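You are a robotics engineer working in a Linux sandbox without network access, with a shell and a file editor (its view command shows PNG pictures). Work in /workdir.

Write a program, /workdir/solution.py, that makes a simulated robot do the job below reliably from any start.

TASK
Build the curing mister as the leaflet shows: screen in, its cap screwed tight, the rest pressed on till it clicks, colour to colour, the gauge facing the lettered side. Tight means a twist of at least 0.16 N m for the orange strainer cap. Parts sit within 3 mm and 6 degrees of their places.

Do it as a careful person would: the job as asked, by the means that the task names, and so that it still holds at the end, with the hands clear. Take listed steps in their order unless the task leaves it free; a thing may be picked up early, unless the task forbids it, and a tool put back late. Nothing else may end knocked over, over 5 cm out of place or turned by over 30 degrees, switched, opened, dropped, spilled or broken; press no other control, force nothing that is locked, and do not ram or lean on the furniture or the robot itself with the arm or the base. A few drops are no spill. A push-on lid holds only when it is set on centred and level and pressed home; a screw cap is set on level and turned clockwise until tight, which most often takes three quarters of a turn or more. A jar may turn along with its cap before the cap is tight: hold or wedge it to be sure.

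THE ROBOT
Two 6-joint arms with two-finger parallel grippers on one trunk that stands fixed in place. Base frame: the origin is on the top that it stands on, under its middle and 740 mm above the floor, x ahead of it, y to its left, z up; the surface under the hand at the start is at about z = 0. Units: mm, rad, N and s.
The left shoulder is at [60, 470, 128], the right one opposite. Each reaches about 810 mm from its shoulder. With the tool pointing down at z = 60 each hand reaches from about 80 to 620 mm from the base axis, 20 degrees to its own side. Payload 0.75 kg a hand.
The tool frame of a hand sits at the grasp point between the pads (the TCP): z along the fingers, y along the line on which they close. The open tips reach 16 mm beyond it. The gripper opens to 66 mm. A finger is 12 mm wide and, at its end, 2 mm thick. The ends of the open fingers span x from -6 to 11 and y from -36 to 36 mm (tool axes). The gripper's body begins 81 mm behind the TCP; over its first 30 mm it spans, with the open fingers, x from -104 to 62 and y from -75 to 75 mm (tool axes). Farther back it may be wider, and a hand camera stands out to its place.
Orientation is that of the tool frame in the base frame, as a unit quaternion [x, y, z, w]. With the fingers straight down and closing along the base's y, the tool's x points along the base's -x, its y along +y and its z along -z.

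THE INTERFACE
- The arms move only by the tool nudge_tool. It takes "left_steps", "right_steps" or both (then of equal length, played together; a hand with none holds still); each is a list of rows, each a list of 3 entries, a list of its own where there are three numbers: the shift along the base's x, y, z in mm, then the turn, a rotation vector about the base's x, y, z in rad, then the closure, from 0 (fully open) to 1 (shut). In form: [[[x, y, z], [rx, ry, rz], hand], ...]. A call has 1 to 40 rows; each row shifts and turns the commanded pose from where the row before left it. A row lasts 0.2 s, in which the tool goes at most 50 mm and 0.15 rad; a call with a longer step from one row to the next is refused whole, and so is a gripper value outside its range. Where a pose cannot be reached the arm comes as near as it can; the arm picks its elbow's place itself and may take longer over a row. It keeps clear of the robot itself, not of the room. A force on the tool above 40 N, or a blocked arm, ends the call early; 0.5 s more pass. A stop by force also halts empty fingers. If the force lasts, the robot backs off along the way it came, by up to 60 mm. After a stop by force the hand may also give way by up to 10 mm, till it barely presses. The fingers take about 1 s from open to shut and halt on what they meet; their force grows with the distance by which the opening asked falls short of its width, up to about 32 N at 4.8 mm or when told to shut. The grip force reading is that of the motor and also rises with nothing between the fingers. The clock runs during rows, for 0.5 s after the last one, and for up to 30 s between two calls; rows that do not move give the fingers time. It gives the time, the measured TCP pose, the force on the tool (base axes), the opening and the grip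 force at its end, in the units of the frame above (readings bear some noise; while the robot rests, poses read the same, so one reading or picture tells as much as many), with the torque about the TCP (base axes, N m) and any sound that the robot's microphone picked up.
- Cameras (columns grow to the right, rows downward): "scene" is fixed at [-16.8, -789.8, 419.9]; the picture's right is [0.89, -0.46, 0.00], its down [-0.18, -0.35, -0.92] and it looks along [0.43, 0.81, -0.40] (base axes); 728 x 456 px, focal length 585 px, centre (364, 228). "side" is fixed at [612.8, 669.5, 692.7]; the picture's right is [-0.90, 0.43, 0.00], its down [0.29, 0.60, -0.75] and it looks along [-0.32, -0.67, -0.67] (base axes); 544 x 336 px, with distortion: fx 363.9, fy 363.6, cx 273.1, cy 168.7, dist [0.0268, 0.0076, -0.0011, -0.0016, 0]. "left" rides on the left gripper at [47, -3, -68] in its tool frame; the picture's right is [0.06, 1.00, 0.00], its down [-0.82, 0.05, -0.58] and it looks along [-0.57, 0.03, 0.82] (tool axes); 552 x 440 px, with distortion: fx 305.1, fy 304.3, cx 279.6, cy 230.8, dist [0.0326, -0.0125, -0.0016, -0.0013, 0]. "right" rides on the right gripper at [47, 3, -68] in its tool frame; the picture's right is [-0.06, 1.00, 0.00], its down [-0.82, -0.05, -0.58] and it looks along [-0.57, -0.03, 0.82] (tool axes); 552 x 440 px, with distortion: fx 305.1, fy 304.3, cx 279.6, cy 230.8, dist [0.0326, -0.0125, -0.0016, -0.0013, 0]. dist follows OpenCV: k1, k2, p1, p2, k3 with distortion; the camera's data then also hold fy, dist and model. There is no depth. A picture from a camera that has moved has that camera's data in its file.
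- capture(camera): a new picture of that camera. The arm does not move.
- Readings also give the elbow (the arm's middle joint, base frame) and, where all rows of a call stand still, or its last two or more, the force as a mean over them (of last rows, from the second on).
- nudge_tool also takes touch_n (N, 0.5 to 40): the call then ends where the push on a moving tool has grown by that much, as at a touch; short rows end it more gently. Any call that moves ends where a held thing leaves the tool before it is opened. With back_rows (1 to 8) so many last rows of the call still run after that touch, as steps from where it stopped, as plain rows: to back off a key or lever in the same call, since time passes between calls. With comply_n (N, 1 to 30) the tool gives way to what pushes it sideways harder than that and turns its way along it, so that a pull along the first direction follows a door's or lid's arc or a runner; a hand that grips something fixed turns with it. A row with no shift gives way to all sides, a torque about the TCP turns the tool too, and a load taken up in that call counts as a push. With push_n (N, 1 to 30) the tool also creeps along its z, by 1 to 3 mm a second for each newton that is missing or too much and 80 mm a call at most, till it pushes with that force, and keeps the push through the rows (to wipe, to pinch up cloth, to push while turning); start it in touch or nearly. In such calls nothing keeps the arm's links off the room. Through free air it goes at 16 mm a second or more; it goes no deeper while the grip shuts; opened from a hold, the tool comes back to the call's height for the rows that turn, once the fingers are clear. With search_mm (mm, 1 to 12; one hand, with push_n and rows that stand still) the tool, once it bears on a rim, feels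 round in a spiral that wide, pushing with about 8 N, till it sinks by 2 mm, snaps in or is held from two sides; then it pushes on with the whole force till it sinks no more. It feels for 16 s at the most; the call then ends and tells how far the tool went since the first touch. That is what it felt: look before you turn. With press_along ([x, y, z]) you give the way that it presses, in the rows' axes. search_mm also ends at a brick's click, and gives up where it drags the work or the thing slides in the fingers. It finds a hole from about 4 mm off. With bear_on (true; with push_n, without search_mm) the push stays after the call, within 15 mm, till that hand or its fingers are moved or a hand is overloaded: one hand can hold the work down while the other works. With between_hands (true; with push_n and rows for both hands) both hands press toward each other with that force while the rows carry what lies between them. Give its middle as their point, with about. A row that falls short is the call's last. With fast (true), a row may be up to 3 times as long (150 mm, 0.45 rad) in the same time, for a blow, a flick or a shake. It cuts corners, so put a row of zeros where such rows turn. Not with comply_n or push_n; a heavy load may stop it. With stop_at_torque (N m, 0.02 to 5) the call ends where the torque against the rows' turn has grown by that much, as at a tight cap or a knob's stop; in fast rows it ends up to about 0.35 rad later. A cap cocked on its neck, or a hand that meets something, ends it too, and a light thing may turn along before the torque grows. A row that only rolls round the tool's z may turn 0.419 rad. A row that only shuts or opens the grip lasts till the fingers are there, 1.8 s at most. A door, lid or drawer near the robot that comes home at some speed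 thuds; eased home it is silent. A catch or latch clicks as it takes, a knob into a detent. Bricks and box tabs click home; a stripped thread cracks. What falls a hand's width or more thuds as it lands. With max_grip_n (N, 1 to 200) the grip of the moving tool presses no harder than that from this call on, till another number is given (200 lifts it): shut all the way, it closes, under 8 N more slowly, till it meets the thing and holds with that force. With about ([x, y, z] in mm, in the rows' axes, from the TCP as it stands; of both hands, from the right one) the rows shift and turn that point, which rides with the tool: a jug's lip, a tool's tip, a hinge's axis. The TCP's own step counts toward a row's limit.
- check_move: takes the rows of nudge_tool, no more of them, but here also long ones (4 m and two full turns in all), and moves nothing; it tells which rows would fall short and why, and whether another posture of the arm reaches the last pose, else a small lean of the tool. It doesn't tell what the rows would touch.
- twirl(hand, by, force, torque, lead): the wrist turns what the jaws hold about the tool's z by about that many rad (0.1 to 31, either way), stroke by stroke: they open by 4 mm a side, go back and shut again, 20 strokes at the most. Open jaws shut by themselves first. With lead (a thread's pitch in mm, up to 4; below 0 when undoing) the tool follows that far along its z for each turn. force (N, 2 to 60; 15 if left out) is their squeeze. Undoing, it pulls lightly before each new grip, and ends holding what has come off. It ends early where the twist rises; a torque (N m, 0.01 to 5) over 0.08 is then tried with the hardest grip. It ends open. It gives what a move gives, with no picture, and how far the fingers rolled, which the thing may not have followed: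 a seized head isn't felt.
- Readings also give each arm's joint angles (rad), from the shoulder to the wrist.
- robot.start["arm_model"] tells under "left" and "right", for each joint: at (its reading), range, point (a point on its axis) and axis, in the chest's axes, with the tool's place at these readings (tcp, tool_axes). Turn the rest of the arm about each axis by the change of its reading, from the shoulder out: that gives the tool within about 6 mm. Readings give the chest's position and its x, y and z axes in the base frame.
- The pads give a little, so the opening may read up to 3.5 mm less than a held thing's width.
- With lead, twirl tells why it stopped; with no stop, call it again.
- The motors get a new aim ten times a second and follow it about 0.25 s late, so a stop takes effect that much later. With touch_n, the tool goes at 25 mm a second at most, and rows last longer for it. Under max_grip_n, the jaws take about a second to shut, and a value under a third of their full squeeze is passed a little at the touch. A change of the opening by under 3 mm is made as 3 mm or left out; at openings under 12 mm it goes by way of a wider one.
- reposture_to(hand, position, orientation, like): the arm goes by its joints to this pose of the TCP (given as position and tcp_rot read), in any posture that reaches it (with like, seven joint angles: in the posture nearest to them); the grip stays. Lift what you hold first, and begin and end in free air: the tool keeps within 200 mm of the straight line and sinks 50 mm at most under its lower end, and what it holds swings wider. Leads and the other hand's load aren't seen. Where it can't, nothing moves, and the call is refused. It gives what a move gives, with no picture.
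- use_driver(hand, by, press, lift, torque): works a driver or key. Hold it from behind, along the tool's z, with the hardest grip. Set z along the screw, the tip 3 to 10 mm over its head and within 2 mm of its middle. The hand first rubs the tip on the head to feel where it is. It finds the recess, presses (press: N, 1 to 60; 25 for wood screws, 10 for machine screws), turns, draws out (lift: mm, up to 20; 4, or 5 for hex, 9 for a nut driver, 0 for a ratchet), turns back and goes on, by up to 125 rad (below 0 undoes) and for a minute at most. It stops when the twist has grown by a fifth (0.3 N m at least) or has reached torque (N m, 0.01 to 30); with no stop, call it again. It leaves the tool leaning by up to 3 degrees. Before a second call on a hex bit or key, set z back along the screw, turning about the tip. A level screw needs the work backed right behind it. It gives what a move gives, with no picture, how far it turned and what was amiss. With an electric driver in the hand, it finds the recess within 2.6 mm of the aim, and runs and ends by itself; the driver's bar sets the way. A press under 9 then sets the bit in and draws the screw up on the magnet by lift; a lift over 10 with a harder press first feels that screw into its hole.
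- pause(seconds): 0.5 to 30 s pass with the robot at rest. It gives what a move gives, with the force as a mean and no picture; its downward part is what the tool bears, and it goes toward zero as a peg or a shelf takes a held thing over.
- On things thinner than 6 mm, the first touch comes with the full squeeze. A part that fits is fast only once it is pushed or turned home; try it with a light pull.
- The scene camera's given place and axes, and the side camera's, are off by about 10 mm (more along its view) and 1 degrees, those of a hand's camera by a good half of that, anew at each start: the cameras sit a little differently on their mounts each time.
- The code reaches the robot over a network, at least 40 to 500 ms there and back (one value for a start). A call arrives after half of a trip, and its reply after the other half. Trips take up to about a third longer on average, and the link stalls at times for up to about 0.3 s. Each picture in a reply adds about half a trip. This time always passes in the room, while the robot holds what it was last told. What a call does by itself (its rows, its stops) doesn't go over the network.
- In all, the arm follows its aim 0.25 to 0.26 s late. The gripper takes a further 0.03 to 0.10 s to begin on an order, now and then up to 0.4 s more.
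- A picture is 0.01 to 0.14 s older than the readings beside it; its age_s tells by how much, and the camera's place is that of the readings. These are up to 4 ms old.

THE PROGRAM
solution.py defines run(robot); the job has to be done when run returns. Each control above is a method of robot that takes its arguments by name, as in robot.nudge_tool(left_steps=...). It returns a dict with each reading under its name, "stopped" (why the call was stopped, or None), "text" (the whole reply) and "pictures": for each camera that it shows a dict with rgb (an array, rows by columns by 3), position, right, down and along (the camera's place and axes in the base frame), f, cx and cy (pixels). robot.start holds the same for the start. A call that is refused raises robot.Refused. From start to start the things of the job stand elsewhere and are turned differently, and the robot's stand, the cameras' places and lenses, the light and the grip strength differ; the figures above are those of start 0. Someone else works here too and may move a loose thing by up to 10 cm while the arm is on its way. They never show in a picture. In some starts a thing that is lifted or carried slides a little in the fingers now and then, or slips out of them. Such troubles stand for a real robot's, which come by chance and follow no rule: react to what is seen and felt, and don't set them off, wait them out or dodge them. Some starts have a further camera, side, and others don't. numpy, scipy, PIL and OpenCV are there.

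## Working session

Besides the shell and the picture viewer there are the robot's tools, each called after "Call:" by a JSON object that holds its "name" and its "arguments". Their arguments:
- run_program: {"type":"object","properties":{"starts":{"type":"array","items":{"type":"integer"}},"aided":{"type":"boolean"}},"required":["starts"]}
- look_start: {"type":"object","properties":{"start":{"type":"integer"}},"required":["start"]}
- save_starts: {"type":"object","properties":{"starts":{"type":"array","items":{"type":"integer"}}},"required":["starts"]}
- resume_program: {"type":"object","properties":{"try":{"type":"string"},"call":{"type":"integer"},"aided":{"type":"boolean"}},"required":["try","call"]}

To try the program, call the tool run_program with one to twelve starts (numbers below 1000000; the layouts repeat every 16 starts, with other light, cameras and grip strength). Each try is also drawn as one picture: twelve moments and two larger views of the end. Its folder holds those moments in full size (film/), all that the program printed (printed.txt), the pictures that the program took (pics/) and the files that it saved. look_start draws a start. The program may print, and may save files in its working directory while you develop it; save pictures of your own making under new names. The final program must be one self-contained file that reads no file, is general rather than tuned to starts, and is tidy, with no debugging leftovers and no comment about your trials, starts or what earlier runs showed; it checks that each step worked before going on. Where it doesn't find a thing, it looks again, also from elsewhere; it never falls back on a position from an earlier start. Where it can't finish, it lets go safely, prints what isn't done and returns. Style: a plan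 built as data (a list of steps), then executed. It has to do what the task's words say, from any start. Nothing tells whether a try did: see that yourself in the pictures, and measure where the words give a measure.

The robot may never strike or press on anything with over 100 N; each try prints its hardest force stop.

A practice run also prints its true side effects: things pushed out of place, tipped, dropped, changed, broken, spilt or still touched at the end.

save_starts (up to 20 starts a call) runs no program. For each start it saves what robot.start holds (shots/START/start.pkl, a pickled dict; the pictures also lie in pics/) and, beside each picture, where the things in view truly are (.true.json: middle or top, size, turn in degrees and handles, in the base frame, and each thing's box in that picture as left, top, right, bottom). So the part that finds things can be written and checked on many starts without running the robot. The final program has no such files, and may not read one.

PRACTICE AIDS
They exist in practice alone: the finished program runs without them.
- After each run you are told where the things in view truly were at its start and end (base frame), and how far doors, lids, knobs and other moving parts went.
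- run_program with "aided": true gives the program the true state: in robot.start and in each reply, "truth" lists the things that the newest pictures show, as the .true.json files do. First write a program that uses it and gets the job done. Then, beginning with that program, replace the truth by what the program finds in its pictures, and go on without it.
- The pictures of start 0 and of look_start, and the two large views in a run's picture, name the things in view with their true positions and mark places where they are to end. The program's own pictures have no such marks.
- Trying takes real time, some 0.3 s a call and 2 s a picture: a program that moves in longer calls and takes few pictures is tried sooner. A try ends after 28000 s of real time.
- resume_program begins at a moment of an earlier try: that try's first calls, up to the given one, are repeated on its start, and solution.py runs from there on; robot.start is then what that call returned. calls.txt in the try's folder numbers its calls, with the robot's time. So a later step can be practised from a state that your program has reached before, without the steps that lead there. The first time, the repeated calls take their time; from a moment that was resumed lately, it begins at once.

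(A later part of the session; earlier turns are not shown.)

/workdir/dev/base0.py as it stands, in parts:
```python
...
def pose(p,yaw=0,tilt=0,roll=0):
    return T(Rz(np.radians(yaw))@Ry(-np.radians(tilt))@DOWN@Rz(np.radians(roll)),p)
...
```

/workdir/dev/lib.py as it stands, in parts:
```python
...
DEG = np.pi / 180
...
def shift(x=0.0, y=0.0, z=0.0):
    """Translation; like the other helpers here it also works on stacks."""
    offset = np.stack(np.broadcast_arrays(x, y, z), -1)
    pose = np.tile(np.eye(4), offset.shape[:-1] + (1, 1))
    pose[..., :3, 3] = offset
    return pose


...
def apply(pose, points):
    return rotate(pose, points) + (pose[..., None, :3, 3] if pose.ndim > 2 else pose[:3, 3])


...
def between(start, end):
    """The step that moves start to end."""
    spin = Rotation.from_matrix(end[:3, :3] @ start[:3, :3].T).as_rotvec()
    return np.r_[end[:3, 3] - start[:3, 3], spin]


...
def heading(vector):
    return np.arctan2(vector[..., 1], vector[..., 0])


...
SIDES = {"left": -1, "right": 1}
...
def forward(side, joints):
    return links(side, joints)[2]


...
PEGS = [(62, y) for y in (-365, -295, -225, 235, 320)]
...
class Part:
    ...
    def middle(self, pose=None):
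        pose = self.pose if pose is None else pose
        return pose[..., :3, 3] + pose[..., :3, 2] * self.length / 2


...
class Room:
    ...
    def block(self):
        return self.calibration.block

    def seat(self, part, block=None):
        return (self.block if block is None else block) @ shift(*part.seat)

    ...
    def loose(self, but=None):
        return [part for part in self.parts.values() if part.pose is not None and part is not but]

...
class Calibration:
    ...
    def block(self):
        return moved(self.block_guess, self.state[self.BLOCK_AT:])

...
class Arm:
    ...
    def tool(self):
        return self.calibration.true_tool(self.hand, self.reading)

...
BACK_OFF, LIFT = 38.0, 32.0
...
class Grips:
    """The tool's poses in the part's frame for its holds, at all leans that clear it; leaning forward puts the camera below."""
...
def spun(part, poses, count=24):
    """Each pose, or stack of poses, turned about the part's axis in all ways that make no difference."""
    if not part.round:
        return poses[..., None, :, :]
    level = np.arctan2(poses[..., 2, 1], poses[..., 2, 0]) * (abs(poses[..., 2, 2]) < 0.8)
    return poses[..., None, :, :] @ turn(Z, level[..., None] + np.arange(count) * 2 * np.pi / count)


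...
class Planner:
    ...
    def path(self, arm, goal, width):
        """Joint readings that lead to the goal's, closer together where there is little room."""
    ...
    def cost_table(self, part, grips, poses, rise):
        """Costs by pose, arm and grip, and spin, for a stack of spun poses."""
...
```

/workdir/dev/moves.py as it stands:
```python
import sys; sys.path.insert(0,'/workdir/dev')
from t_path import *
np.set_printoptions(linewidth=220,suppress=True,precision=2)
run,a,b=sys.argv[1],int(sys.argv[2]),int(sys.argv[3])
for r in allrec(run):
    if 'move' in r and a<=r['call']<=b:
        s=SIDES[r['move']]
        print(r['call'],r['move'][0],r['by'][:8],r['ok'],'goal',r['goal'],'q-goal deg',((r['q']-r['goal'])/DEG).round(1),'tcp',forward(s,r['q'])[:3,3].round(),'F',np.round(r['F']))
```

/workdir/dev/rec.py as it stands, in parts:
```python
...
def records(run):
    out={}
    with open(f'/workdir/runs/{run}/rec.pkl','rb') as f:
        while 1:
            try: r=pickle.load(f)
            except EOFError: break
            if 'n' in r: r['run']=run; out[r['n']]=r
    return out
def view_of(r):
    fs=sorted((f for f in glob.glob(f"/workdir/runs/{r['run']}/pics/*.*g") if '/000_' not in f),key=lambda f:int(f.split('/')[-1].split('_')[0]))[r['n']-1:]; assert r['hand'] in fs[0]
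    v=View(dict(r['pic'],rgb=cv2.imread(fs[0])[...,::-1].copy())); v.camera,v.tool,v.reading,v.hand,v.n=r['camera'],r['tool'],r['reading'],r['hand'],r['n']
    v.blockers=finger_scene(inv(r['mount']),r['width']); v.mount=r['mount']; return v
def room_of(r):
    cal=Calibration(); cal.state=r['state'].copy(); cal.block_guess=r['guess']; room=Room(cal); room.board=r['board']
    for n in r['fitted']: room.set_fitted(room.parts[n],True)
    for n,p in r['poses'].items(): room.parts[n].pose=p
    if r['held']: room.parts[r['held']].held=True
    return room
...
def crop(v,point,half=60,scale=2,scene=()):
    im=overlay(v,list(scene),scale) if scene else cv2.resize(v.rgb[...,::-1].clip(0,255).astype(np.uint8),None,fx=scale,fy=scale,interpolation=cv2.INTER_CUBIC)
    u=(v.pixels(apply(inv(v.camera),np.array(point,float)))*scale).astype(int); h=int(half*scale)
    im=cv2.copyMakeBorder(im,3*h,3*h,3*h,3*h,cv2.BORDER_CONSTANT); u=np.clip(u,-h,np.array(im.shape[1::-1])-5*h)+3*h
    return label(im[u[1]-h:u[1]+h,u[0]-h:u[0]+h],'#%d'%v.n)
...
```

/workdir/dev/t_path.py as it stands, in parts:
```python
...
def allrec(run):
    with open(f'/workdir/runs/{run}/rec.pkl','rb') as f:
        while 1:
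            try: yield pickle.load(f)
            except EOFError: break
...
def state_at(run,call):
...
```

```bash
cd /workdir; sed -n 22,62p runs/019_start43/log.txt | cut -c1-200; echo; grep -n "green nozzle" runs/019_start40/log.txt | cut -c1-170 | head -20;  grep -n "SETBACK\|make_room\|NO ROUTE" runs/019_start40/log.txt | cut -c1-170 | head -30
```

```text
  64   143   19    judge #27 0.56 moved [-0.9 -0.5  1.8  0.1 -7.4 -0.7] err [-3.7  0.5 -0.1] tilt 99/90
  65   145   19    settle> True [0.1 1.3 0.8]
  66   147   19    settle> True [-1.1 -0.5  1. ]
  69   151   19    find_in_hand> #28 sup 0.87 n 159 change [ -1.5  -0.9   5.3   1.  -12.5  -0.7] y -0.9 w 22.0 err [-1.9  0.2 -0.8] tilt 86/90
  69   151   19   lower_onto 
  71   159   20    find_in_hand> #29 sup 0.85 n 157 change [ 0.1 -0.2 -0.1  0.3  0.1 -0.2] y -1.1 w 22.0 err [ 1.4  4.3 -1.3] tilt 0/3
  71   159   20    take_in> #29 True sup 0.96 n 53 chi 7 moved [ 1.4 -0.2 -2.8  0.1]
  73   161   20    find_in_hand> #30 sup 0.84 n 158 change [-0.2 -0.   0.2  0.1 -0.1 -0. ] y -1.2 w 22.0 err [ 1.2  3.8 -0.6] tilt 0/3
  73   161   20    take_in> #30 True sup 0.99 n 70 chi 3 moved [ 0.3 -1.2 -1.7  0.7]
  78   167   20    settle> True [-0.1 -0.5  0.3]
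  79   173   20    wiggle_to> over [-0.  -1.2 17.4] entry 22.0 F [2.2, -1.3, 6.8] T [-0.45, -0.2, 0.01] w 21.6
  80   175   20   let_go F [0.8, -0.9, 9.7] T [0.22, 0.01, -0.04] w 20.9
  85   182   21     take_in> #31 True sup 0.97 n 88 chi 4 moved [ 0.1 -1.  -0.8  0.6]
  85   182   21    fit_on_seat> #31 None
  88   187   21     take_in> #32 True sup 0.91 n 281 chi 2 moved [-0.2  0.5  0.1  0. ]
  88   187   21    fit_on_seat> #32 None
  90   194   21     take_in> #33 True sup 0.90 n 670 chi 4 moved [-0.4  0.3  1.4  0. ]
  90   194   21    fit_on_seat> #33 None
  90   194   21   sits_right> False err [ -2.7  10.1 -13.8] tilt 0/30 TRUE off [ 2. -6. 14.] tilt 30 yaw 59 blk [324.0, 3.0] 178.0
  90   194   21   SETBACK in drop_in it is not seen in the well
  90   194   21  recover 
  92   197   21  drop_in screen
  92   197   21   inspect screen
  96   206   22    locate> #35 
  96   206   22   search_near screen
 100   214   22    locate> #37 
 100   214   23    locate> #37 
 100   214   23   survey 
 100   214   23    find_block 
 102   219   24     take_in> #38 True sup 0.94 n 904 chi 2 moved [ 0.1 -0.6  0.4 -0. ]
 104   223   24     take_in> #39 True sup 0.95 n 699 chi 1 moved [ 0.1 -0.2  0.2 -0. ]
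 116   243   24    find_block 
 119   251   25     take_in> #46 True sup 0.89 n 867 chi 6 moved [ 0.5 -0.2  0.7 -0.1]
 121   256   25     take_in> #47 True sup 0.94 n 719 chi 2 moved [ 0.3  0.   0.5 -0.1]
 133   272   34    locate> #53 red riser 0.89 err [0.3 3.9 2.2] tilt 77/75; green riser 0.77 err [0.7 4.5 0.4] tilt 0/0; red nozzle 0.95 err [-0.3  4.6 -1.7] tilt 91/90; green knob 0.94 err [0.8 2.4 0
 133   272   41    locate> #53 
 133   272   41   survey> board [351.43  54.11] missing ['screen']
 133   272   41   survey 
 133   272   41    find_block 
 137   300   42     take_in> #54 True sup 0.96 n 849 chi 1 moved [-0.1 -0.1 -0.2  0. ]
 139   307   42     take_in> #55 True sup 0.89 n 635 chi 2 moved [-0.2  0.3  0.3  0. ]

14:  55   101   16   locate> #24 green riser 0.85 err [ 2.4 -1.9 -0.3] tilt 0/0; strainer cap 0.96 err [ 3.4 -0.8 -1.5] tilt 0/0; yellow nozzle 0.97 err [ 5.4 -1.2 -2.7] 
210: 402   818   38  press_on green nozzle
211: 402   818   38   inspect green nozzle
212: 407   833   40    locate> #76 green nozzle 0.93 err [ 3.9 -2.3  0. ] tilt 91/90
214: 407   833   40   make_room green nozzle
229: 432   883   42   make_room green nozzle
244: 459   935   45   make_room green nozzle
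305: 526  1072   49  press_on green nozzle
307: 526  1072   49   make_room green nozzle
310: 528  1075   49  press_on green nozzle
312: 528  1075   49   make_room green nozzle
315: 530  1077   49  press_on green nozzle
317: 530  1077   50   make_room green nozzle
320: 532  1080   50  press_on green nozzle
322: 532  1080   50   make_room green nozzle
441: 687  1385   67    locate> #144 green nozzle 0.98 err [ 3.9 -0.6 -1.5] tilt 93/90; hose tail 0.92 err [ 3.8 -0.4 -3. ] tilt 120/122; drain cap 0.89 err [4.3 0.1 0.2] 
213: 407   833   40   route> NO ROUTE
214: 407   833   40   make_room green nozzle
228: 432   883   42   route> NO ROUTE
229: 432   883   42   make_room green nozzle
243: 459   935   45   route> NO ROUTE
244: 459   935   45   make_room green nozzle
245: 459   935   45    SETBACK in make_room no grip leads to the seat
306: 526  1072   49   route> NO ROUTE
307: 526  1072   49   make_room green nozzle
308: 526  1072   49    SETBACK in make_room no grip leads to the seat
311: 528  1075   49   route> NO ROUTE
312: 528  1075   49   make_room green nozzle
313: 528  1075   49    SETBACK in make_room no grip leads to the seat
316: 530  1077   50   route> NO ROUTE
317: 530  1077   50   make_room green nozzle
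318: 530  1077   50    SETBACK in make_room no grip leads to the seat
321: 532  1080   50   route> NO ROUTE
322: 532  1080   50   make_room green nozzle
323: 532  1080   50    SETBACK in make_room no grip leads to the seat
```

```bash
cd /workdir; python3 dev/moves.py 019_start43 78 84; cat > /tmp/v.py <<'E'
import sys; sys.path.insert(0,'/workdir/dev')
from rec import *
R=records('019_start43'); ims=[]
for n in (28,30,31,32,33,34):
    r=R[n]; v=view_of(r); room=room_of(r); p=room.parts['screen']
    ims.append(crop(v,(room.seat(p)[:3,3]+[0,0,35]) if n>28 else (v.tool@r['grasp']@shift(z=21))[:3,3],90,2.2))
cv2.imwrite('/workdir/view/m.png',np.vstack([np.hstack(ims[:3]),np.hstack(ims[3:])]))
E
python3 /tmp/v.py
```

```text
78 l settle True goal [ 0.93  0.54  1.33 -0.03  0.56 -0.01] q-goal deg [-0.   0.  -0.   0.1 -0.1  0.1] tcp [434. -28. 114.] F [-11.  15.  -3.]
79 l wiggle_t True goal [ 0.93  0.56  1.36 -0.03  0.54 -0.01] q-goal deg [-0.1 -0.6 -0.1 -0.1 -0.9  0.1] tcp [434. -26. 105.] F [ 2. -1.  7.]
80 l straight True goal [ 0.93  0.57  1.38 -0.04  0.48 -0.  ] q-goal deg [ 0.1 -0.8 -0.4 -0.1 -0.4 -0.1] tcp [436. -29. 100.] F [ 1. -1. 10.]
84 l straight True goal [ 0.93  0.43  1.46 -0.03  0.5  -0.01] q-goal deg [-0.  -0.   0.3  0.3 -0.5 -0.1] tcp [420.  -9. 132.] F [ 13. -16.  -3.]
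```

View /workdir/view/m.png

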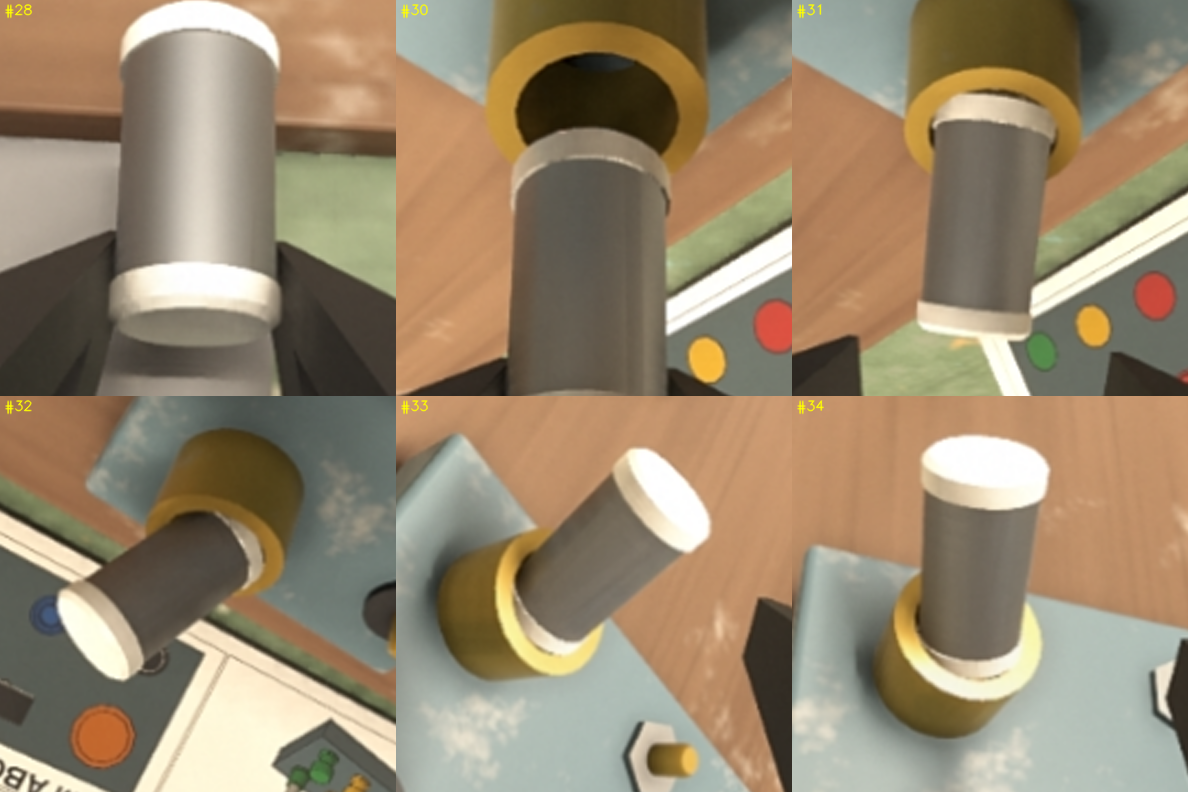

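```bash
cd /workdir; cat > /tmp/v.py <<'E'
import sys; sys.path.insert(0,'/workdir/dev')
from t_path import *
np.set_printoptions(linewidth=220,suppress=True,precision=2)
room,arms,pl,last=state_at('019_start40',526); p=room.parts['green nozzle']; print(p.middle(),p.pose[:3,2],room.block[:3,3],heading(room.block[:,0])/DEG,room.seat(p)[:3,3],[apply(room.board,np.array([*g,0.])).round() for g in PEGS])
print([(q.name,q.middle().round()) for q in room.loose()])
for mk in (False,True):
    g=Grips(p,mk); poses=spun(p,p.pose[None]); picks=pl.cost_table(p,g,poses,LIFT).min((0,2)).reshape(2,-1)
    l=pl.cost_table(p,g,spun(p,room.seat(p)[None]),p.entry+LIFT).min((0,2)).reshape(2,-1)
    print((g.leans/DEG).round()); print(np.minimum(picks,99).round(1)); print(np.minimum(l,99).round(1))
R=records('019_start40'); ims=[crop(view_of(R[n]),p.middle(),90,2.2) for n in (75,76)]
cv2.imwrite('/workdir/view/m.png',np.hstack(ims))
E
python3 /tmp/v.py; sed -n 212,245p runs/019_start40/log.txt | cut -c1-150 | grep -v "settle\|let_go"
```

```text
[ 408.94 -200.29   21.02] [ 0.5  -0.87 -0.01] [334.47  82.96  36.8 ] -58.66364784898282 [422.52  -4.1  157.66] [array([ 418., -316.,   12.]), array([ 418., -246.,   12.]), array([ 418., -176.,   12.]), array([418., 284.,  12.]), array([418., 369.,  12.])]
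[('red knob', array([ 274., -363.,   32.])), ('yellow knob', array([ 169., -110.,   12.])), ('green knob', array([ 252., -293.,   21.])), ('red nozzle', array([367.,  86., 122.])), ('green nozzle', array([ 409., -200.,   21.])), ('gauge', array([400., 310.,  21.])), ('drain cap', array([240., 315.,  21.]))]
[-140. -126. -112.  -95.  -78.  -64.  -54.  -44.  -34.  -24.  -12.   -0.   12.   24.   34.   44.   54.   64.   78.   95.  112.  126.  140.]
[[99. 99. 99. 99. 99. 99. 99. 99. 99. 99. 99. 99. 99. 99. 99. 99. 99. 99. 99. 99. 99. 99. 99.]
 [99. 99. 99. 99. 99. 99. 99. 99. 99. 99. 99. 99. 99. 99. 99. 99. 99. 99. 99. 99. 99. 99. 99.]]
[[99.  99.  99.  99.  99.   1.   1.   1.   0.9  2.  99.  99.  99.   1.9  0.9  0.9  0.9  0.9 99.  99.  99.  99.  99. ]
 [99.  99.  99.  99.  99.   1.   1.   1.   0.9  1.1 99.  99.  99.   1.6  0.9  0.9  0.9  0.9 99.  99.  99.  99.  99. ]]
[-140. -126. -112.  -95.  -78.  -64.  -54.  -44.  -34.  -24.  -12.   -0.   12.   24.   34.   44.   54.   64.   78.   95.  112.  126.  140. -140. -126. -112.  -95.  -78.  -64.  -54.  -44.  -34.  -24.  -12.   -0.   12.
   24.   34.   44.   54.   64.   78.   95.  112.  126.  140.]
[[99. 99. 99. 99. 99. 99. 99. 99. 99. 99. 99. 99. 99. 99. 99. 99. 99. 99. 99. 99. 99. 99. 99. 99. 99. 99. 99. 99. 99. 99. 99. 99. 99. 99. 99. 99. 99. 99. 99. 99. 99. 99. 99. 99. 99. 99.]
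 [99. 99. 99. 99. 99. 99. 99. 99. 99. 99. 99. 99. 99. 99. 99. 99. 99. 99. 99. 99. 99. 99. 99. 99. 99. 99. 99. 99. 99. 99. 99. 99. 99. 99. 99. 99. 99. 99. 99. 99. 99. 99. 99. 99. 99. 99.]]
[[99.  99.  99.  99.  99.   1.   1.   1.   0.9  2.  99.  99.  99.   1.9  0.9  0.9  0.9  0.9 99.  99.  99.  99.  99.  99.  99.  99.  99.  99.  99.  99.  99.  99.  99.  99.  99.  99.  99.  99.  99.  99.  99.  99.  99.
  99.  99.  99. ]
 [99.  99.  99.  99.  99.   1.   1.   1.   0.9  1.1 99.  99.  99.   1.6  0.9  0.9  0.9  0.9 99.  99.  99.  99.  99.  99.  99.  99.  99.  99.  99.  99.  99.  99.  99.  99.  99.  99.  99.  99.  99.  99.  99.  99.  99.
  99.  99.  99. ]]
 407   833   40    locate> #76 green nozzle 0.93 err [ 3.9 -2.3  0. ] tilt 91/90
 407   833   40   route> NO ROUTE
 407   833   40   make_room green nozzle
 407   833   40    inspect yellow nozzle
 411   842   41     locate> #78 yellow nozzle 0.89 err [ 4.2 -2.4 -1.1] tilt 90/90
 411   842   42    route> right lean -78 r 10 cost 9.7 spot (array([ 212., -231.,   22.]), array([ 1. , -0.1,  0. ]))
 411   842   42    pick yellow nozzle
 414   851   42     judge #79 0.99 moved [-1.   1.5 -0.5 -1.4  0.5 -0.7] err [ 3.4 -0.9 -1.9] tilt 91/90
 420   860   42     find_in_hand> #80 sup 0.96 n 109 change [ 1.4 -0.   0.7 -0.   0.8 -0.1] y -0.0 w 17.9 err [ 2.7 -1.4 -1.7] tilt 90/90
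 420   860   42    set_down [ 212.15 -231.09   21.5 ]
 423   871   42     find_in_hand> #81 sup 0.89 n 111 change [-0.2 -0.1  0.3  0.   0.1  0.2] y -0.1 w 17.9 err [ 4.1 -0.1 -1.2] tilt 90/90
 432   883   42     judge #82 0.96 moved [-2.3  0.9 -0.9  0.   0.  -0.1] err [ 3.7 -0.5 -0.4] tilt 90/90
 432   883   42   route> NO ROUTE
 432   883   42   make_room green nozzle
 432   883   42    inspect red nozzle
 437   895   43     locate> #84 red nozzle 0.94 err [ 4.7 -1.2 -1.4] tilt 91/90
 437   895   44    route> right lean -34 r 10 cost 8.0 spot (array([150., -49.,   0.]), array([0., 0., 1.]))
 437   895   44    pick red nozzle
 440   904   44     judge #85 0.89 moved [ 0.3  1.  -0.6 -0.2 -0.  -0.2] err [ 4.9 -0.2 -1.9] tilt 91/90
 450   917   44     find_in_hand> #86 sup 0.98 n 98 change [ 1.3 -0.  -0.8 -0.1 -0.7 -0.1] y -0.0 w 17.9 err [ 5.2 -1.2 -1.9] tilt 92/90
 450   917   44    set_down [150.47 -49.47   0.  ]
 452   925   45     find_in_hand> #87 sup 0.95 n 95 change [ 0.4 -0.1  0.2  0.2  1.1  0.1] y -0.1 w 17.9 err [ 3.7 -2.2 -0.2] tilt 1/2
 459   935   45     judge #88 0.92 moved [ 0.4  0.9 -0.3  0.3 -0.1  0. ] err [ 3.7 -2.4 -0.3] tilt 0/0
 459   935   45   route> NO ROUTE
 459   935   45   make_room green nozzle
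 459   935   45    SETBACK in make_room no grip leads to the seat
```

View /workdir/view/m.png

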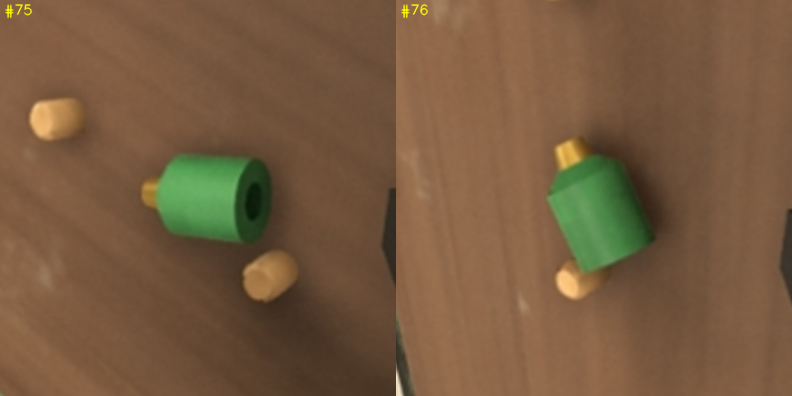

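```bash
cd /workdir; cat > /tmp/d.py <<'E'
import sys; sys.path.insert(0,'/workdir/dev')
from t_path import *
np.set_printoptions(linewidth=220,suppress=True,precision=2)
for run in sorted(r.split('/')[-1] for a in sys.argv[1:] for r in glob.glob('/workdir/runs/'+a+'*')):
    n=0
    for r in allrec(run):
        if 'move' in r and r['free'] and abs(r['q']-r['goal']).max()>2.5*DEG and n<4:
            n+=1; s=SIDES[r['move']]
            print(run,r['call'],r['move'][0],r['by'][:8],r['ok'],'goal',r['goal'],'q-goal deg',((r['q']-r['goal'])/DEG).round(1),'tcp',forward(s,r['q'])[:3,3].round(),'from',r['q0'])
E
python3 /tmp/d.py 018 019; grep -h "wiggle_to>" runs/019*/log.txt | python3 -c "
import sys,re,numpy as np
d=[]
for l in sys.stdin:
    m=re.search(r'over \[(.*?)\] entry ([\d.]+)',l); o=np.array(m.group(1).split(),float); d.append((float(m.group(2)),float(m.group(2))-o[2]))
d=np.array(d)
for e in np.unique(d[:,0]): print(e,np.sort(d[d[:,0]==e,1]).round(1))
"
```

```text
018_start33 550 r travel True goal [ 0.13 -0.47  1.82  0.01  1.84  0.15] q-goal deg [ 0.5  0.9 -3.1 -0.1  1.6  0.5] tcp [ 261. -440.  300.] from [ 1.11  0.64  1.01 -0.05  1.19  0.17]
018_start38 744 l travel False goal [-1.84  0.04  1.88  0.47  1.86  1.03] q-goal deg [ 13.7   8.   10.7  -8.7 -17.4  32.7] tcp [117. 702.  75.] from [-1.56  0.2   2.09  0.29  1.51  1.7 ]
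018_start38 828 l travel False goal [-1.41 -0.14  1.99 -0.05  1.9  -0.85] q-goal deg [-1.  26.   5.8  7.4 -9.3  4.7] tcp [102. 650.  65.] from [-1.43  0.34  2.1   0.09  1.72 -0.76]
018_start38 832 l travel False goal [0.5  0.34 1.21 0.75 1.83 0.36] q-goal deg [-105.1   -5.9   47.6  -36.5   -1.7  -59.8] tcp [127. 656.  94.] from [-1.43  0.24  2.07  0.08  1.81 -0.74]
018_start38 864 l travel True goal [ 0.51 -0.01  2.04  0.25  1.05 -1.51] q-goal deg [ 0.1  1.6 -2.1 -0.5  2.8  1.6] tcp [338. 268. 101.] from [ 1.12  0.56  1.63 -0.7   1.78  2.53]
018_start39 934 l travel True goal [ 0.14 -0.46  1.81  0.02  1.83  0.18] q-goal deg [ 1.4  0.5 -0.6  0.1 -0.2  2.7] tcp [265. 432. 290.] from [ 1.45  0.72  1.1  -0.66  1.94  0.69]
019_start41 410 r travel True goal [1.33 0.68 1.19 0.16 1.82 0.31] q-goal deg [-0.4 -1.3  2.6  0.2 -0.2 -1.8] tcp [129. -66.  68.] from [-0.17  0.38  2.06  1.    1.35 -2.42]
019_start41 521 r travel True goal [ 0.66  0.52  1.62 -0.75  1.4   2.23] q-goal deg [-1.7 -0.5 -0.3  4.4  0.1 -5. ] tcp [ 458. -333.   55.] from [ 0.04  0.46  1.52  0.28  1.37 -1.51]
019_start41 530 r travel True goal [ 1.14  0.39  1.45 -0.41  0.57 -2.57] q-goal deg [ 0.5  0.5  1.5 -2.1 -2.   2.6] tcp [342.  54. 153.] from [ 0.6   0.49  1.66 -0.78  1.35  2.19]
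019_start41 551 r travel True goal [ 0.15 -0.45  1.81 -0.02  1.77  0.16] q-goal deg [ 0.6  2.8 -3.8  0.   4.4  0.7] tcp [ 279. -439.  297.] from [ 1.15  0.42  1.53 -0.42  0.55 -2.51]
019_start44 535 r straight True goal [ 1.92  0.18  2.57 -0.67  1.24  2.79] q-goal deg [ 3.8 -1.9 -3.4  3.8  5.2 -2. ] tcp [ 111. -313.   34.] from [ 1.99  0.15  2.51 -0.6   1.33  2.75]
019_start44 544 r straight True goal [ 2.14  0.14  2.24 -0.5   1.64  2.7 ] q-goal deg [ 0.9  0.6 -6.6 -1.2  4.4  0.2] tcp [  32. -250.  110.] from [ 2.08  0.15  2.35 -0.55  1.52  2.73]
019_start44 547 r travel True goal [ 1.39  0.02  2.17 -0.2   1.17  1.27] q-goal deg [ 3.9 -0.7  0.3 -0.2  1.5  6.9] tcp [ 127. -214.   65.] from [ 2.16  0.22  2.02 -0.55  1.78  2.71]
019_start44 550 r travel True goal [1.17 0.24 1.87 0.03 1.43 2.72] q-goal deg [-0.7 -0.4  3.7 -0.4 -2.2  1.2] tcp [ 174. -199.   55.] from [ 1.46  0.    2.18 -0.21  1.19  1.39]
019_start46 475 r travel True goal [ 0.76  0.25  1.98 -0.84  1.19 -0.05] q-goal deg [-0.2 -2.2  0.2  1.2 -0.4 -2.8] tcp [ 410. -326.   87.] from [ 1.18  0.48  1.13  0.06  0.79 -0.21]
019_start46 492 r travel True goal [1.12 0.5  1.17 0.14 0.92 2.71] q-goal deg [-0.4  2.5 -5.1 -1.3  3.9  2.6] tcp [311.  82. 166.] from [ 0.8   0.37  2.03 -1.17  1.23  2.34]
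019_start46 533 r travel True goal [ 0.18 -0.45  1.81 -0.08  1.78  0.14] q-goal deg [ 0.3 -0.5  1.4  0.7 -4.5 -1.3] tcp [ 286. -443.  285.] from [1.12 0.44 1.29 0.12 0.9  2.7 ]
019_start46 580 r travel True goal [ 0.02  0.27  2.11  0.48  1.53 -0.11] q-goal deg [-0.3 -4.2  3.4  0.3 -0.2  1.6] tcp [ 267. -373.   68.] from [ 0.18 -0.46  1.83 -0.07  1.7   0.12]
019_start47 470 l travel True goal [ 0.12  0.23  1.8   0.08  0.95 -0.46] q-goal deg [-1.  -2.4  2.5  1.2  0.1 -1.4] tcp [471. 414.  81.] from [ 0.14 -0.47  1.77  0.07  1.77  0.18]
019_start47 473 l travel True goal [-0.14  0.49  1.46  0.46  1.3  -2.41] q-goal deg [-0.1  1.9 -2.2 -0.4  3.1  1.4] tcp [526. 452.  72.] from [ 0.1   0.19  1.85  0.1   0.94 -0.49]
019_start47 476 l travel True goal [ 0.33  0.2   1.97 -0.44  0.72 -1.89] q-goal deg [-0.4 -1.4  0.1  4.8  0.1 -6.5] tcp [475. 381.  67.] from [-0.14  0.52  1.41  0.45  1.35 -2.39]
019_start47 485 l travel True goal [ 1.    0.2   2.32  1.73  0.93 -2.42] q-goal deg [-0.1 -0.6  2.2 -7.2 -2.5  8.6] tcp [124.  86.  62.] from [ 0.29  0.24  1.91 -0.41  0.72 -1.94]
10.0 [-1.5 -1.2 -1.2 -1.2 -1.1 -1.1 -1.1 -1.1 -1.  -0.9 -0.8 -0.8 -0.7 -0.7
 -0.6 -0.6 -0.5 -0.5 -0.2  0.4  0.5  0.5  0.5  0.6  0.6  1.1  1.8  3.1
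  3.4  3.5  3.5  3.6  4.3  4.4  4.6  4.6  4.7  4.7  4.7  4.8  5.   5.1
  5.2  5.3  5.3  5.4  5.6  5.6  5.7  5.8  6.5]
10.5 [-3.8 -3.4 -3.2 -3.2 -3.1 -3.  -3.  -3.  -2.9 -2.7 -2.7 -2.6 -2.5 -2.5
 -2.5 -2.5 -2.5 -2.4 -2.4 -2.3 -2.2 -2.  -1.9 -1.8 -1.8 -1.8 -1.8 -1.7
 -1.7 -1.7 -1.7 -1.7 -1.7 -1.6 -1.6 -1.6 -1.6 -1.5 -1.5 -1.5 -1.5 -1.5
 -1.4 -1.4 -1.3 -1.3 -1.3 -1.3 -1.2 -1.2 -1.2 -1.2 -1.2 -1.1 -1.1 -1.1
 -1.1 -1.  -0.9 -0.9 -0.9 -0.9 -0.9 -0.6 -0.2  2.7  3.   5.   5.3  5.5
  5.7  5.7  6.3  6.4  6.4  6.6  6.6  6.8  7.2  7.2  7.3  7.7  7.7  8.1
  8.2  8.2  8.2  8.2  8.3  8.3  8.6  8.6  8.7  8.7  8.9  8.9  9.   9.
  9.   9.   9.   9.   9.1  9.1  9.1  9.1  9.1  9.2  9.2  9.2  9.2  9.2
  9.4  9.4  9.5  9.5  9.5  9.6  9.6  9.6  9.6  9.6  9.7  9.7  9.7  9.7
  9.8  9.8  9.9 10.  10.3 10.4 10.5 10.6 10.8]
14.0 [-6.6  1.6  1.7  1.8  2.3  6.7  6.9  7.2  7.9  8.   8.6  9.1]
22.0 [ 4.6  5.1  7.2  9.4 10.1 10.2 10.8 11.5]
```

```bash
cd /workdir; cat > /tmp/d.py <<'E'
import sys; sys.path.insert(0,'/workdir/dev')
from t_path import *
np.set_printoptions(linewidth=220,suppress=True,precision=2)
run,h,a,b=sys.argv[1],sys.argv[2],int(sys.argv[3]),int(sys.argv[4])
for r in allrec(run):
    if 'move' in r and r['move'][0]==h and a<=r['call']<=b:
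        s=SIDES[r['move']]; d=between(forward(s,r['aim']),forward(s,r['q']))
        print(r['call'],r['by'][:8],r['ok'],'aim',r['aim'],'d',d[:3].round(),(d[3:]/DEG).round(1),'tcp',forward(s,r['q'])[:3,3].round(),'F',np.round(r['F']))
E
python3 /tmp/d.py 019_start47 l 100 135; echo;  python3 /tmp/d.py 019_start47 l 135 490 | awk 'NR%4==0' | tail -22
```

```text
101 travel True aim [0.94 0.68 0.93 0.05 0.91 0.04] d [  0.   3. -11.] [1.1 1.  0.4] tcp [437. -59. 138.] F [-17.  24.  -4.]
103 settle True aim [0.95 0.69 0.93 0.03 0.92 0.05] d [ 1.  1. -6.] [0.4 0.5 0. ] tcp [436. -60. 136.] F [-5.  7.  1.]
104 settle True aim [0.95 0.69 0.96 0.04 0.91 0.05] d [ 1.  1. -7.] [ 0.6  0.6 -0.1] tcp [433. -58. 125.] F [-2.  4.  2.]
105 settle True aim [0.95 0.69 0.92 0.03 0.93 0.05] d [ -0.   1. -11.] [ 0.9  0.9 -0.1] tcp [434. -59. 134.] F [-16.  25.  -5.]
106 straight True aim [0.95 0.7  1.   0.03 0.85 0.06] d [ 1. -1. -3.] [ 0.4  0.4 -0.3] tcp [435. -59. 113.] F [ 3. -5.  7.]
108 settle True aim [0.95 0.7  1.   0.02 0.85 0.06] d [ 1.  0. -4.] [0.5 0.3 0.1] tcp [436. -58. 109.] F [ 4. -3.  6.]
109 settle True aim [0.95 0.7  1.   0.03 0.84 0.06] d [ 1.  0. -7.] [ 0.6  0.4 -0. ] tcp [436. -59. 107.] F [ 4. -7.  6.]
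110 settle True aim [0.95 0.7  1.   0.03 0.84 0.06] d [ 0. -0. -7.] [ 0.6  0.6 -0.2] tcp [435. -59. 106.] F [ 5. -6.  7.]
111 settle True aim [0.95 0.7  1.   0.02 0.84 0.06] d [ 0.  0. -8.] [0.7 0.5 0.1] tcp [436. -59. 106.] F [ 6. -7.  6.]
112 settle True aim [0.95 0.7  0.98 0.03 0.86 0.06] d [ -0.   2. -11.] [1.1 0.8 0.3] tcp [436. -59. 112.] F [-16.  23.  -4.]
113 settle True aim [0.95 0.7  1.   0.03 0.85 0.06] d [ 0. -0. -8.] [0.6 0.6 0. ] tcp [435. -59. 107.] F [ 5. -7.  6.]
114 wiggle_t True aim [0.95 0.72 1.02 0.02 0.85 0.06] d [ 1. -5.  7.] [-0.9 -0.9 -0.3] tcp [434. -60. 104.] F [ 13. -18.  15.]
115 wiggle_t True aim [0.94 0.72 1.02 0.03 0.85 0.05] d [-1. -4.  8.] [-0.9 -0.5 -0.4] tcp [433. -58. 103.] F [-11.  12.   7.]
116 straight True aim [0.94 0.65 0.98 0.03 0.86 0.05] d [ -1.   0. -41.] [ 3.1  2.4 -0.2] tcp [437. -58. 113.] F [ 3. -5. -8.]
118 settle True aim [0.94 0.83 0.71 0.06 1.14 0.03] d [ -2.   0. -10.] [1.  0.6 0.1] tcp [434. -61. 110.] F [-20.  28.  -7.]
119 settle True aim [0.94 0.83 0.71 0.06 1.14 0.03] d [ -1.  -0. -10.] [ 0.8  0.6 -0. ] tcp [434. -61. 110.] F [-11.  13.  -2.]
120 settle True aim [0.94 0.83 0.72 0.06 1.14 0.04] d [-1. -1. -9.] [ 0.8  0.7 -0.1] tcp [434. -58. 106.] F [-16.  20.  -2.]
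121 settle True aim [0.94 0.77 0.73 0.06 1.13 0.03] d [ -0.   1. -39.] [3.3 2.3 0.2] tcp [434. -59. 108.] F [ 12. -17.  -3.]
122 settle False aim [0.94 0.83 0.72 0.06 1.14 0.04] d [0. 0. 0.] [0. 0. 0.] tcp [435. -59. 112.] F [-17.  24.  -7.]
123 settle True aim [0.94 0.83 0.72 0.07 1.14 0.03] d [ 1. -1.  0.] [-0.4 -0.2 -0.1] tcp [435. -61. 112.] F [ 10. -14.   6.]
124 wiggle_t False aim [0.94 0.83 0.72 0.07 1.12 0.03] d [0. 0. 0.] [0. 0. 0.] tcp [435. -62. 112.] F [-17.  24.  -6.]
125 wiggle_t True aim [0.94 0.84 0.75 0.06 1.13 0.04] d [ 1. -2.  1.] [-0.7 -0.4  0.2] tcp [434. -58.  98.] F [ 12. -17.   5.]
129 straight True aim [0.94 0.67 0.82 0.06 1.14 0.04] d [  4.  -3. -17.] [0.9 0.5 0.1] tcp [427. -48. 159.] F [ 19. -26.   3.]
130 travel True aim [ 0.13 -0.49  1.83  0.07  1.76  0.17] d [ 7. -3. 12.] [ 0.  -1.1 -0.2] tcp [276. 425. 302.] F [12. -4.  8.]

478 straight True aim [ 0.32  0.26  2.   -0.55  0.59 -1.79] d [-5.  0. 12.] [-0.4  2.8 -0.3] tcp [485. 390.  43.] F [-14.   3.   3.]
483 straight True aim [ 0.3   0.21  1.95 -0.51  0.65 -1.84] d [-5.  1. -6.] [-0.4  4.6 -0. ] tcp [497. 395.  58.] F [  1.  -0. -12.]
489 straight True aim [ 1.01  0.36  2.34  1.85  0.93 -2.63] d [ 3. -5. 25.] [-3.   0.9  0.2] tcp [136.  61.  53.] F [ 1. -3. 15.]
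```

```bash
cd /workdir; python3 /tmp/d.py 019_start46 r 440 495; grep -n "!! stopped s" runs/019_start4[167]/log.txt | cut -c1-150 | head -8; python3 /tmp/d.py 019_start41 r 385 415
```

```text
440 settle True aim [ 1.2   0.6   1.04  0.04  0.76 -0.19] d [-1. -4. -9.] [-1.3  0.4 -0.3] tcp [291. 136. 167.] F [ -9. -24.  -6.]
441 settle True aim [ 1.2   0.6   1.04  0.03  0.77 -0.18] d [-1. -3. -9.] [-1.3  0.6  0. ] tcp [291. 135. 166.] F [ -8. -19.  -4.]
442 settle True aim [ 1.2   0.6   1.04  0.03  0.77 -0.18] d [-1. -3. -9.] [-1.2  0.3 -0.1] tcp [291. 135. 166.] F [-4. -9. -1.]
443 settle True aim [ 1.2   0.6   1.04  0.03  0.77 -0.18] d [-2. -3. -9.] [-1.1  0.4  0.1] tcp [291. 135. 166.] F [-3. -8.  0.]
444 settle True aim [ 1.2   0.6   1.04  0.02  0.78 -0.18] d [-1. -4. -9.] [-1.5  0.6 -0.2] tcp [292. 134. 166.] F [ -6. -14.  -3.]
445 settle True aim [ 1.2   0.6   1.05  0.03  0.77 -0.19] d [-0. -2. -7.] [-0.9  0.3 -0.3] tcp [291. 134. 162.] F [ 5. 13. 10.]
446 wiggle_t True aim [ 1.2   0.61  1.08  0.03  0.76 -0.19] d [ 0.  0. 11.] [ 0.9 -0.3 -0.4] tcp [290. 134. 162.] F [ 3.  9. 14.]
447 wiggle_t True aim [ 1.2   0.61  1.08  0.03  0.76 -0.19] d [-0.  0. 14.] [ 1.1 -0.5 -0.1] tcp [290. 133. 162.] F [-3. -9.  8.]
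448 straight True aim [ 1.19  0.6   1.02  0.04  0.78 -0.18] d [ -3.  -4. -10.] [-1.8  0.3  0.2] tcp [292. 135. 168.] F [ -9. -24.  -6.]
450 settle True aim [ 1.19  0.6   1.04  0.05  0.78 -0.2 ] d [-1. -2. -4.] [-1.1  0.2 -0.1] tcp [291. 136. 166.] F [-1. -0.  5.]
451 wiggle_t True aim [ 1.19  0.62  1.07  0.06  0.76 -0.21] d [1. 1. 7.] [ 0.7 -0.4 -0.3] tcp [292. 136. 158.] F [2. 5. 7.]
452 bear_dow True aim [ 1.19  0.62  1.09  0.06  0.74 -0.21] d [ 1.  1. 12.] [ 1.1 -0.4 -0.4] tcp [292. 136. 156.] F [ 8. 19. 16.]
453 bear_dow True aim [ 1.19  0.63  1.09  0.05  0.76 -0.21] d [ 2.  5. 27.] [ 3.3 -1.  -0.2] tcp [291. 135. 155.] F [10. 25. 21.]
454 bear_dow True aim [ 1.2   0.65  1.1   0.05  0.78 -0.2 ] d [ 4.  8. 40.] [ 5.2 -1.9 -0.4] tcp [291. 135. 155.] F [10. 21. 23.]
455 bear_dow True aim [ 1.19  0.66  1.1   0.05  0.8  -0.21] d [ 2. 10. 50.] [ 6.5 -1.9 -0.2] tcp [290. 133. 153.] F [ 8. 23. 23.]
456 bear_dow False aim [ 1.19  0.6   1.09  0.06  0.76 -0.21] d [0. 0. 0.] [0. 0. 0.] tcp [290. 132. 153.] F [ -7. -15.  -7.]
463 straight True aim [ 1.19  0.55  1.01  0.06  0.8  -0.2 ] d [  1.   2. -21.] [-1.8  0.9 -0.1] tcp [293. 138. 191.] F [-1. -1. -9.]
464 settle True aim [ 1.19  0.6   1.03  0.07  0.8  -0.21] d [ 0. -1. 10.] [ 0.7 -0.2 -0.2] tcp [291. 135. 181.] F [ -8. -17.  -2.]
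465 settle True aim [ 1.19  0.61  1.03  0.06  0.8  -0.2 ] d [ 0.  0. 12.] [ 1.3 -0.4  0. ] tcp [291. 135. 180.] F [2. 5. 7.]
466 settle True aim [ 1.19  0.61  1.03  0.06  0.8  -0.21] d [ 0. -1. 11.] [ 1.  -0.4  0. ] tcp [291. 135. 178.] F [-0. -1.  5.]
467 settle True aim [ 1.19  0.61  1.03  0.06  0.8  -0.21] d [ 0. -1. 12.] [ 1.2 -0.5 -0. ] tcp [291. 135. 178.] F [1. 0. 5.]
469 bear_dow True aim [ 1.19  0.62  1.07  0.07  0.78 -0.22] d [ 2.  3. 27.] [ 2.9 -1.1 -0.4] tcp [291. 137. 174.] F [ 8. 18. 18.]
473 straight True aim [ 1.18  0.45  1.14  0.07  0.78 -0.22] d [  2.   3. -17.] [-1.8  0.7 -0.3] tcp [290. 113. 207.] F [ 5. 10. -3.]
475 travel True aim [ 0.76  0.23  1.98 -0.84  1.19 -0.06] d [-1.  2.  6.] [0.7 1.  1.1] tcp [ 410. -326.   87.] F [11. 11. -6.]
479 travel True aim [ 0.09  0.55  1.49  0.22  1.58 -0.98] d [-3. -0. 11.] [ 0.8 -0.6 -0.7] tcp [ 438. -391.   54.] F [-19.  -1.  -0.]
483 travel True aim [ 0.9   0.44  2.01 -1.13  1.27  2.4 ] d [ 1.  0. 14.] [-0.9 -0.7 -0.2] tcp [ 412. -304.   58.] F [3. 2. 4.]
485 straight True aim [ 0.84  0.45  2.05 -1.16  1.19  2.43] d [-1.  1. 15.] [-1.3 -0.9 -0.3] tcp [ 421. -322.   45.] F [-1. -2.  4.]
486 settle True aim [ 0.83  0.45  2.05 -1.17  1.18  2.43] d [-1.  1. 15.] [-1.4 -0.9 -0.5] tcp [ 422. -322.   45.] F [-2. -1.  6.]
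487 straight True aim [ 0.79  0.46  2.05 -1.2   1.15  2.45] d [-0.  2. 16.] [-1.4 -1.  -0.6] tcp [ 431. -333.   37.] F [-1.  2.  6.]
488 settle True aim [ 0.79  0.47  2.06 -1.21  1.14  2.45] d [-0.  2. 16.] [-1.6 -0.9 -0.7] tcp [ 431. -333.   35.] F [0. 2. 6.]
490 straight True aim [ 0.79  0.36  2.03 -1.17  1.19  2.36] d [-4. -2.  1.] [-2.9  0.7 -0.5] tcp [ 433. -334.   66.] F [ -1.  -2. -10.]
492 travel True aim [1.11 0.52 1.17 0.13 0.88 2.73] d [ 2. -2.  8.] [-3.   0.9 -0. ] tcp [311.  82. 166.] F [-10. -22.  -5.]
494 straight True aim [1.12 0.47 1.3  0.16 0.77 2.67] d [  1.   0. -13.] [-4.4  1.9 -0.5] tcp [300.  77. 134.] F [12. 23.  1.]
runs/019_start41/log.txt:289: 509  1068   65    !! stopped stopped in row 2 (right hand): the force on the tool passed its limit at 41 N (the readings
runs/019_start41/log.txt:332: 545  1144   67    !! stopped stopped in row 3 (right hand): the held thing left the tool; the commanded pose is now the 
runs/019_start41/log.txt:603: 999  2132  169    !! stopped stopped in row 19 (left hand): the force on the tool passed its limit at 54 N (the readings
runs/019_start41/log.txt:605:1000  2133  169    !! stopped stopped in row 5 (left hand): the force on the tool passed its limit at 44 N (the readings 
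runs/019_start41/log.txt:609:1001  2135  169   !! stopped stopped in row 6 (left hand): the force on the tool passed its limit at 40 N (the readings a
runs/019_start41/log.txt:610:1002  2137  169   !! stopped stopped in row 4 (left hand): the force on the tool passed its limit at 40 N (the readings a
runs/019_start41/log.txt:628:1021  2157  175     !! stopped stopped in row 6 (left hand): the force on the tool passed its limit at 40 N (the readings
runs/019_start41/log.txt:638:1032  2182  176     !! stopped stopped in row 8 (left hand): the force on the tool passed its limit at 40 N (the readings
385 wiggle_t True aim [ 1.17  0.71  1.25 -0.49  0.51 -2.45] d [ 7. -1. 10.] [ 0.8 -0.9  0.2] tcp [360. 109.  69.] F [ 1. -1. 12.]
386 wiggle_t True aim [ 1.17  0.71  1.25 -0.5   0.51 -2.43] d [ 7. -2.  2.] [ 0.1 -0.2  0.3] tcp [360. 107.  59.] F [-1.  1.  8.]
387 bear_dow True aim [ 1.17  0.72  1.25 -0.5   0.52 -2.43] d [ 7. -0.  8.] [ 0.9 -0.7  0.2] tcp [360. 107.  58.] F [ 3.  9. 12.]
388 bear_dow True aim [ 1.17  0.73  1.25 -0.49  0.53 -2.43] d [ 6.  5. 21.] [ 2.5 -1.6  0.9] tcp [360. 106.  58.] F [ 0. -1. 12.]
389 bear_dow True aim [ 1.17  0.75  1.26 -0.49  0.55 -2.43] d [ 8. 10. 34.] [ 3.9 -2.4  1.2] tcp [360. 106.  58.] F [ 1.  1. 15.]
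390 bear_dow True aim [ 1.17  0.76  1.26 -0.48  0.56 -2.43] d [ 9. 13. 44.] [ 5.1 -3.   1.8] tcp [360. 105.  57.] F [ 1.  1. 17.]
391 bear_dow True aim [ 1.17  0.77  1.27 -0.47  0.57 -2.43] d [ 9. 16. 52.] [ 5.7 -3.3  1.7] tcp [359. 103.  55.] F [ 4. 12. 22.]
395 straight True aim [ 1.2   0.55  1.36 -0.54  0.54 -2.38] d [  7.  -4. -29.] [-2.6  1.  -0.2] tcp [341.  87.  85.] F [ 9. 20. -5.]
397 travel True aim [ 0.86  0.14  2.03 -0.85  1.15 -1.97] d [ 4. -3. -9.] [-1.1  1.4  0.3] tcp [ 395. -299.   93.] F [ 8. 11. -1.]
400 travel True aim [ 0.11  0.34  1.66  0.26  1.38 -2.58] d [ 2. -4. -4.] [-0.6  0.5  0.3] tcp [ 441. -383.   74.] F [-17.  -0.  -1.]
403 travel True aim [-0.25  0.43  2.03  0.96  1.39 -2.47] d [ 6. -3.  0.] [-0.1 -0.2  0.5] tcp [ 400. -391.   45.] F [ 3. -2.  5.]
405 straight True aim [-0.2   0.43  2.07  1.    1.34 -2.51] d [ 7. -5.  0.] [-0.4 -0.1  0.2] tcp [ 396. -375.   35.] F [ 4. -3.  6.]
406 straight True aim [-0.16  0.45  2.09  1.04  1.31 -2.52] d [ 7. -4. -0.] [-0.6 -0.1  0.3] tcp [ 393. -360.   27.] F [ 2. -1.  6.]
408 straight True aim [-0.16  0.33  2.08  1.02  1.35 -2.44] d [  2.  -3. -13.] [-0.3  2.3 -0.2] tcp [ 391. -359.   55.] F [ 1.  0. -9.]
410 travel True aim [1.34 0.66 1.21 0.17 1.82 0.29] d [ 6. -7. -4.] [-0.9  0.3  0.3] tcp [129. -66.  68.] F [ -4. -20.   0.]
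412 straight True aim [1.35 0.71 1.2  0.16 1.75 0.32] d [ 6. -7. -4.] [-1.1  0.6  0.3] tcp [129. -56.  41.] F [ -5. -19.   3.]
413 straight True aim [1.35 0.72 1.22 0.16 1.73 0.31] d [ 6. -4.  1.] [-0.5  0.4 -0. ] tcp [129. -55.  36.] F [1. 1. 9.]
```

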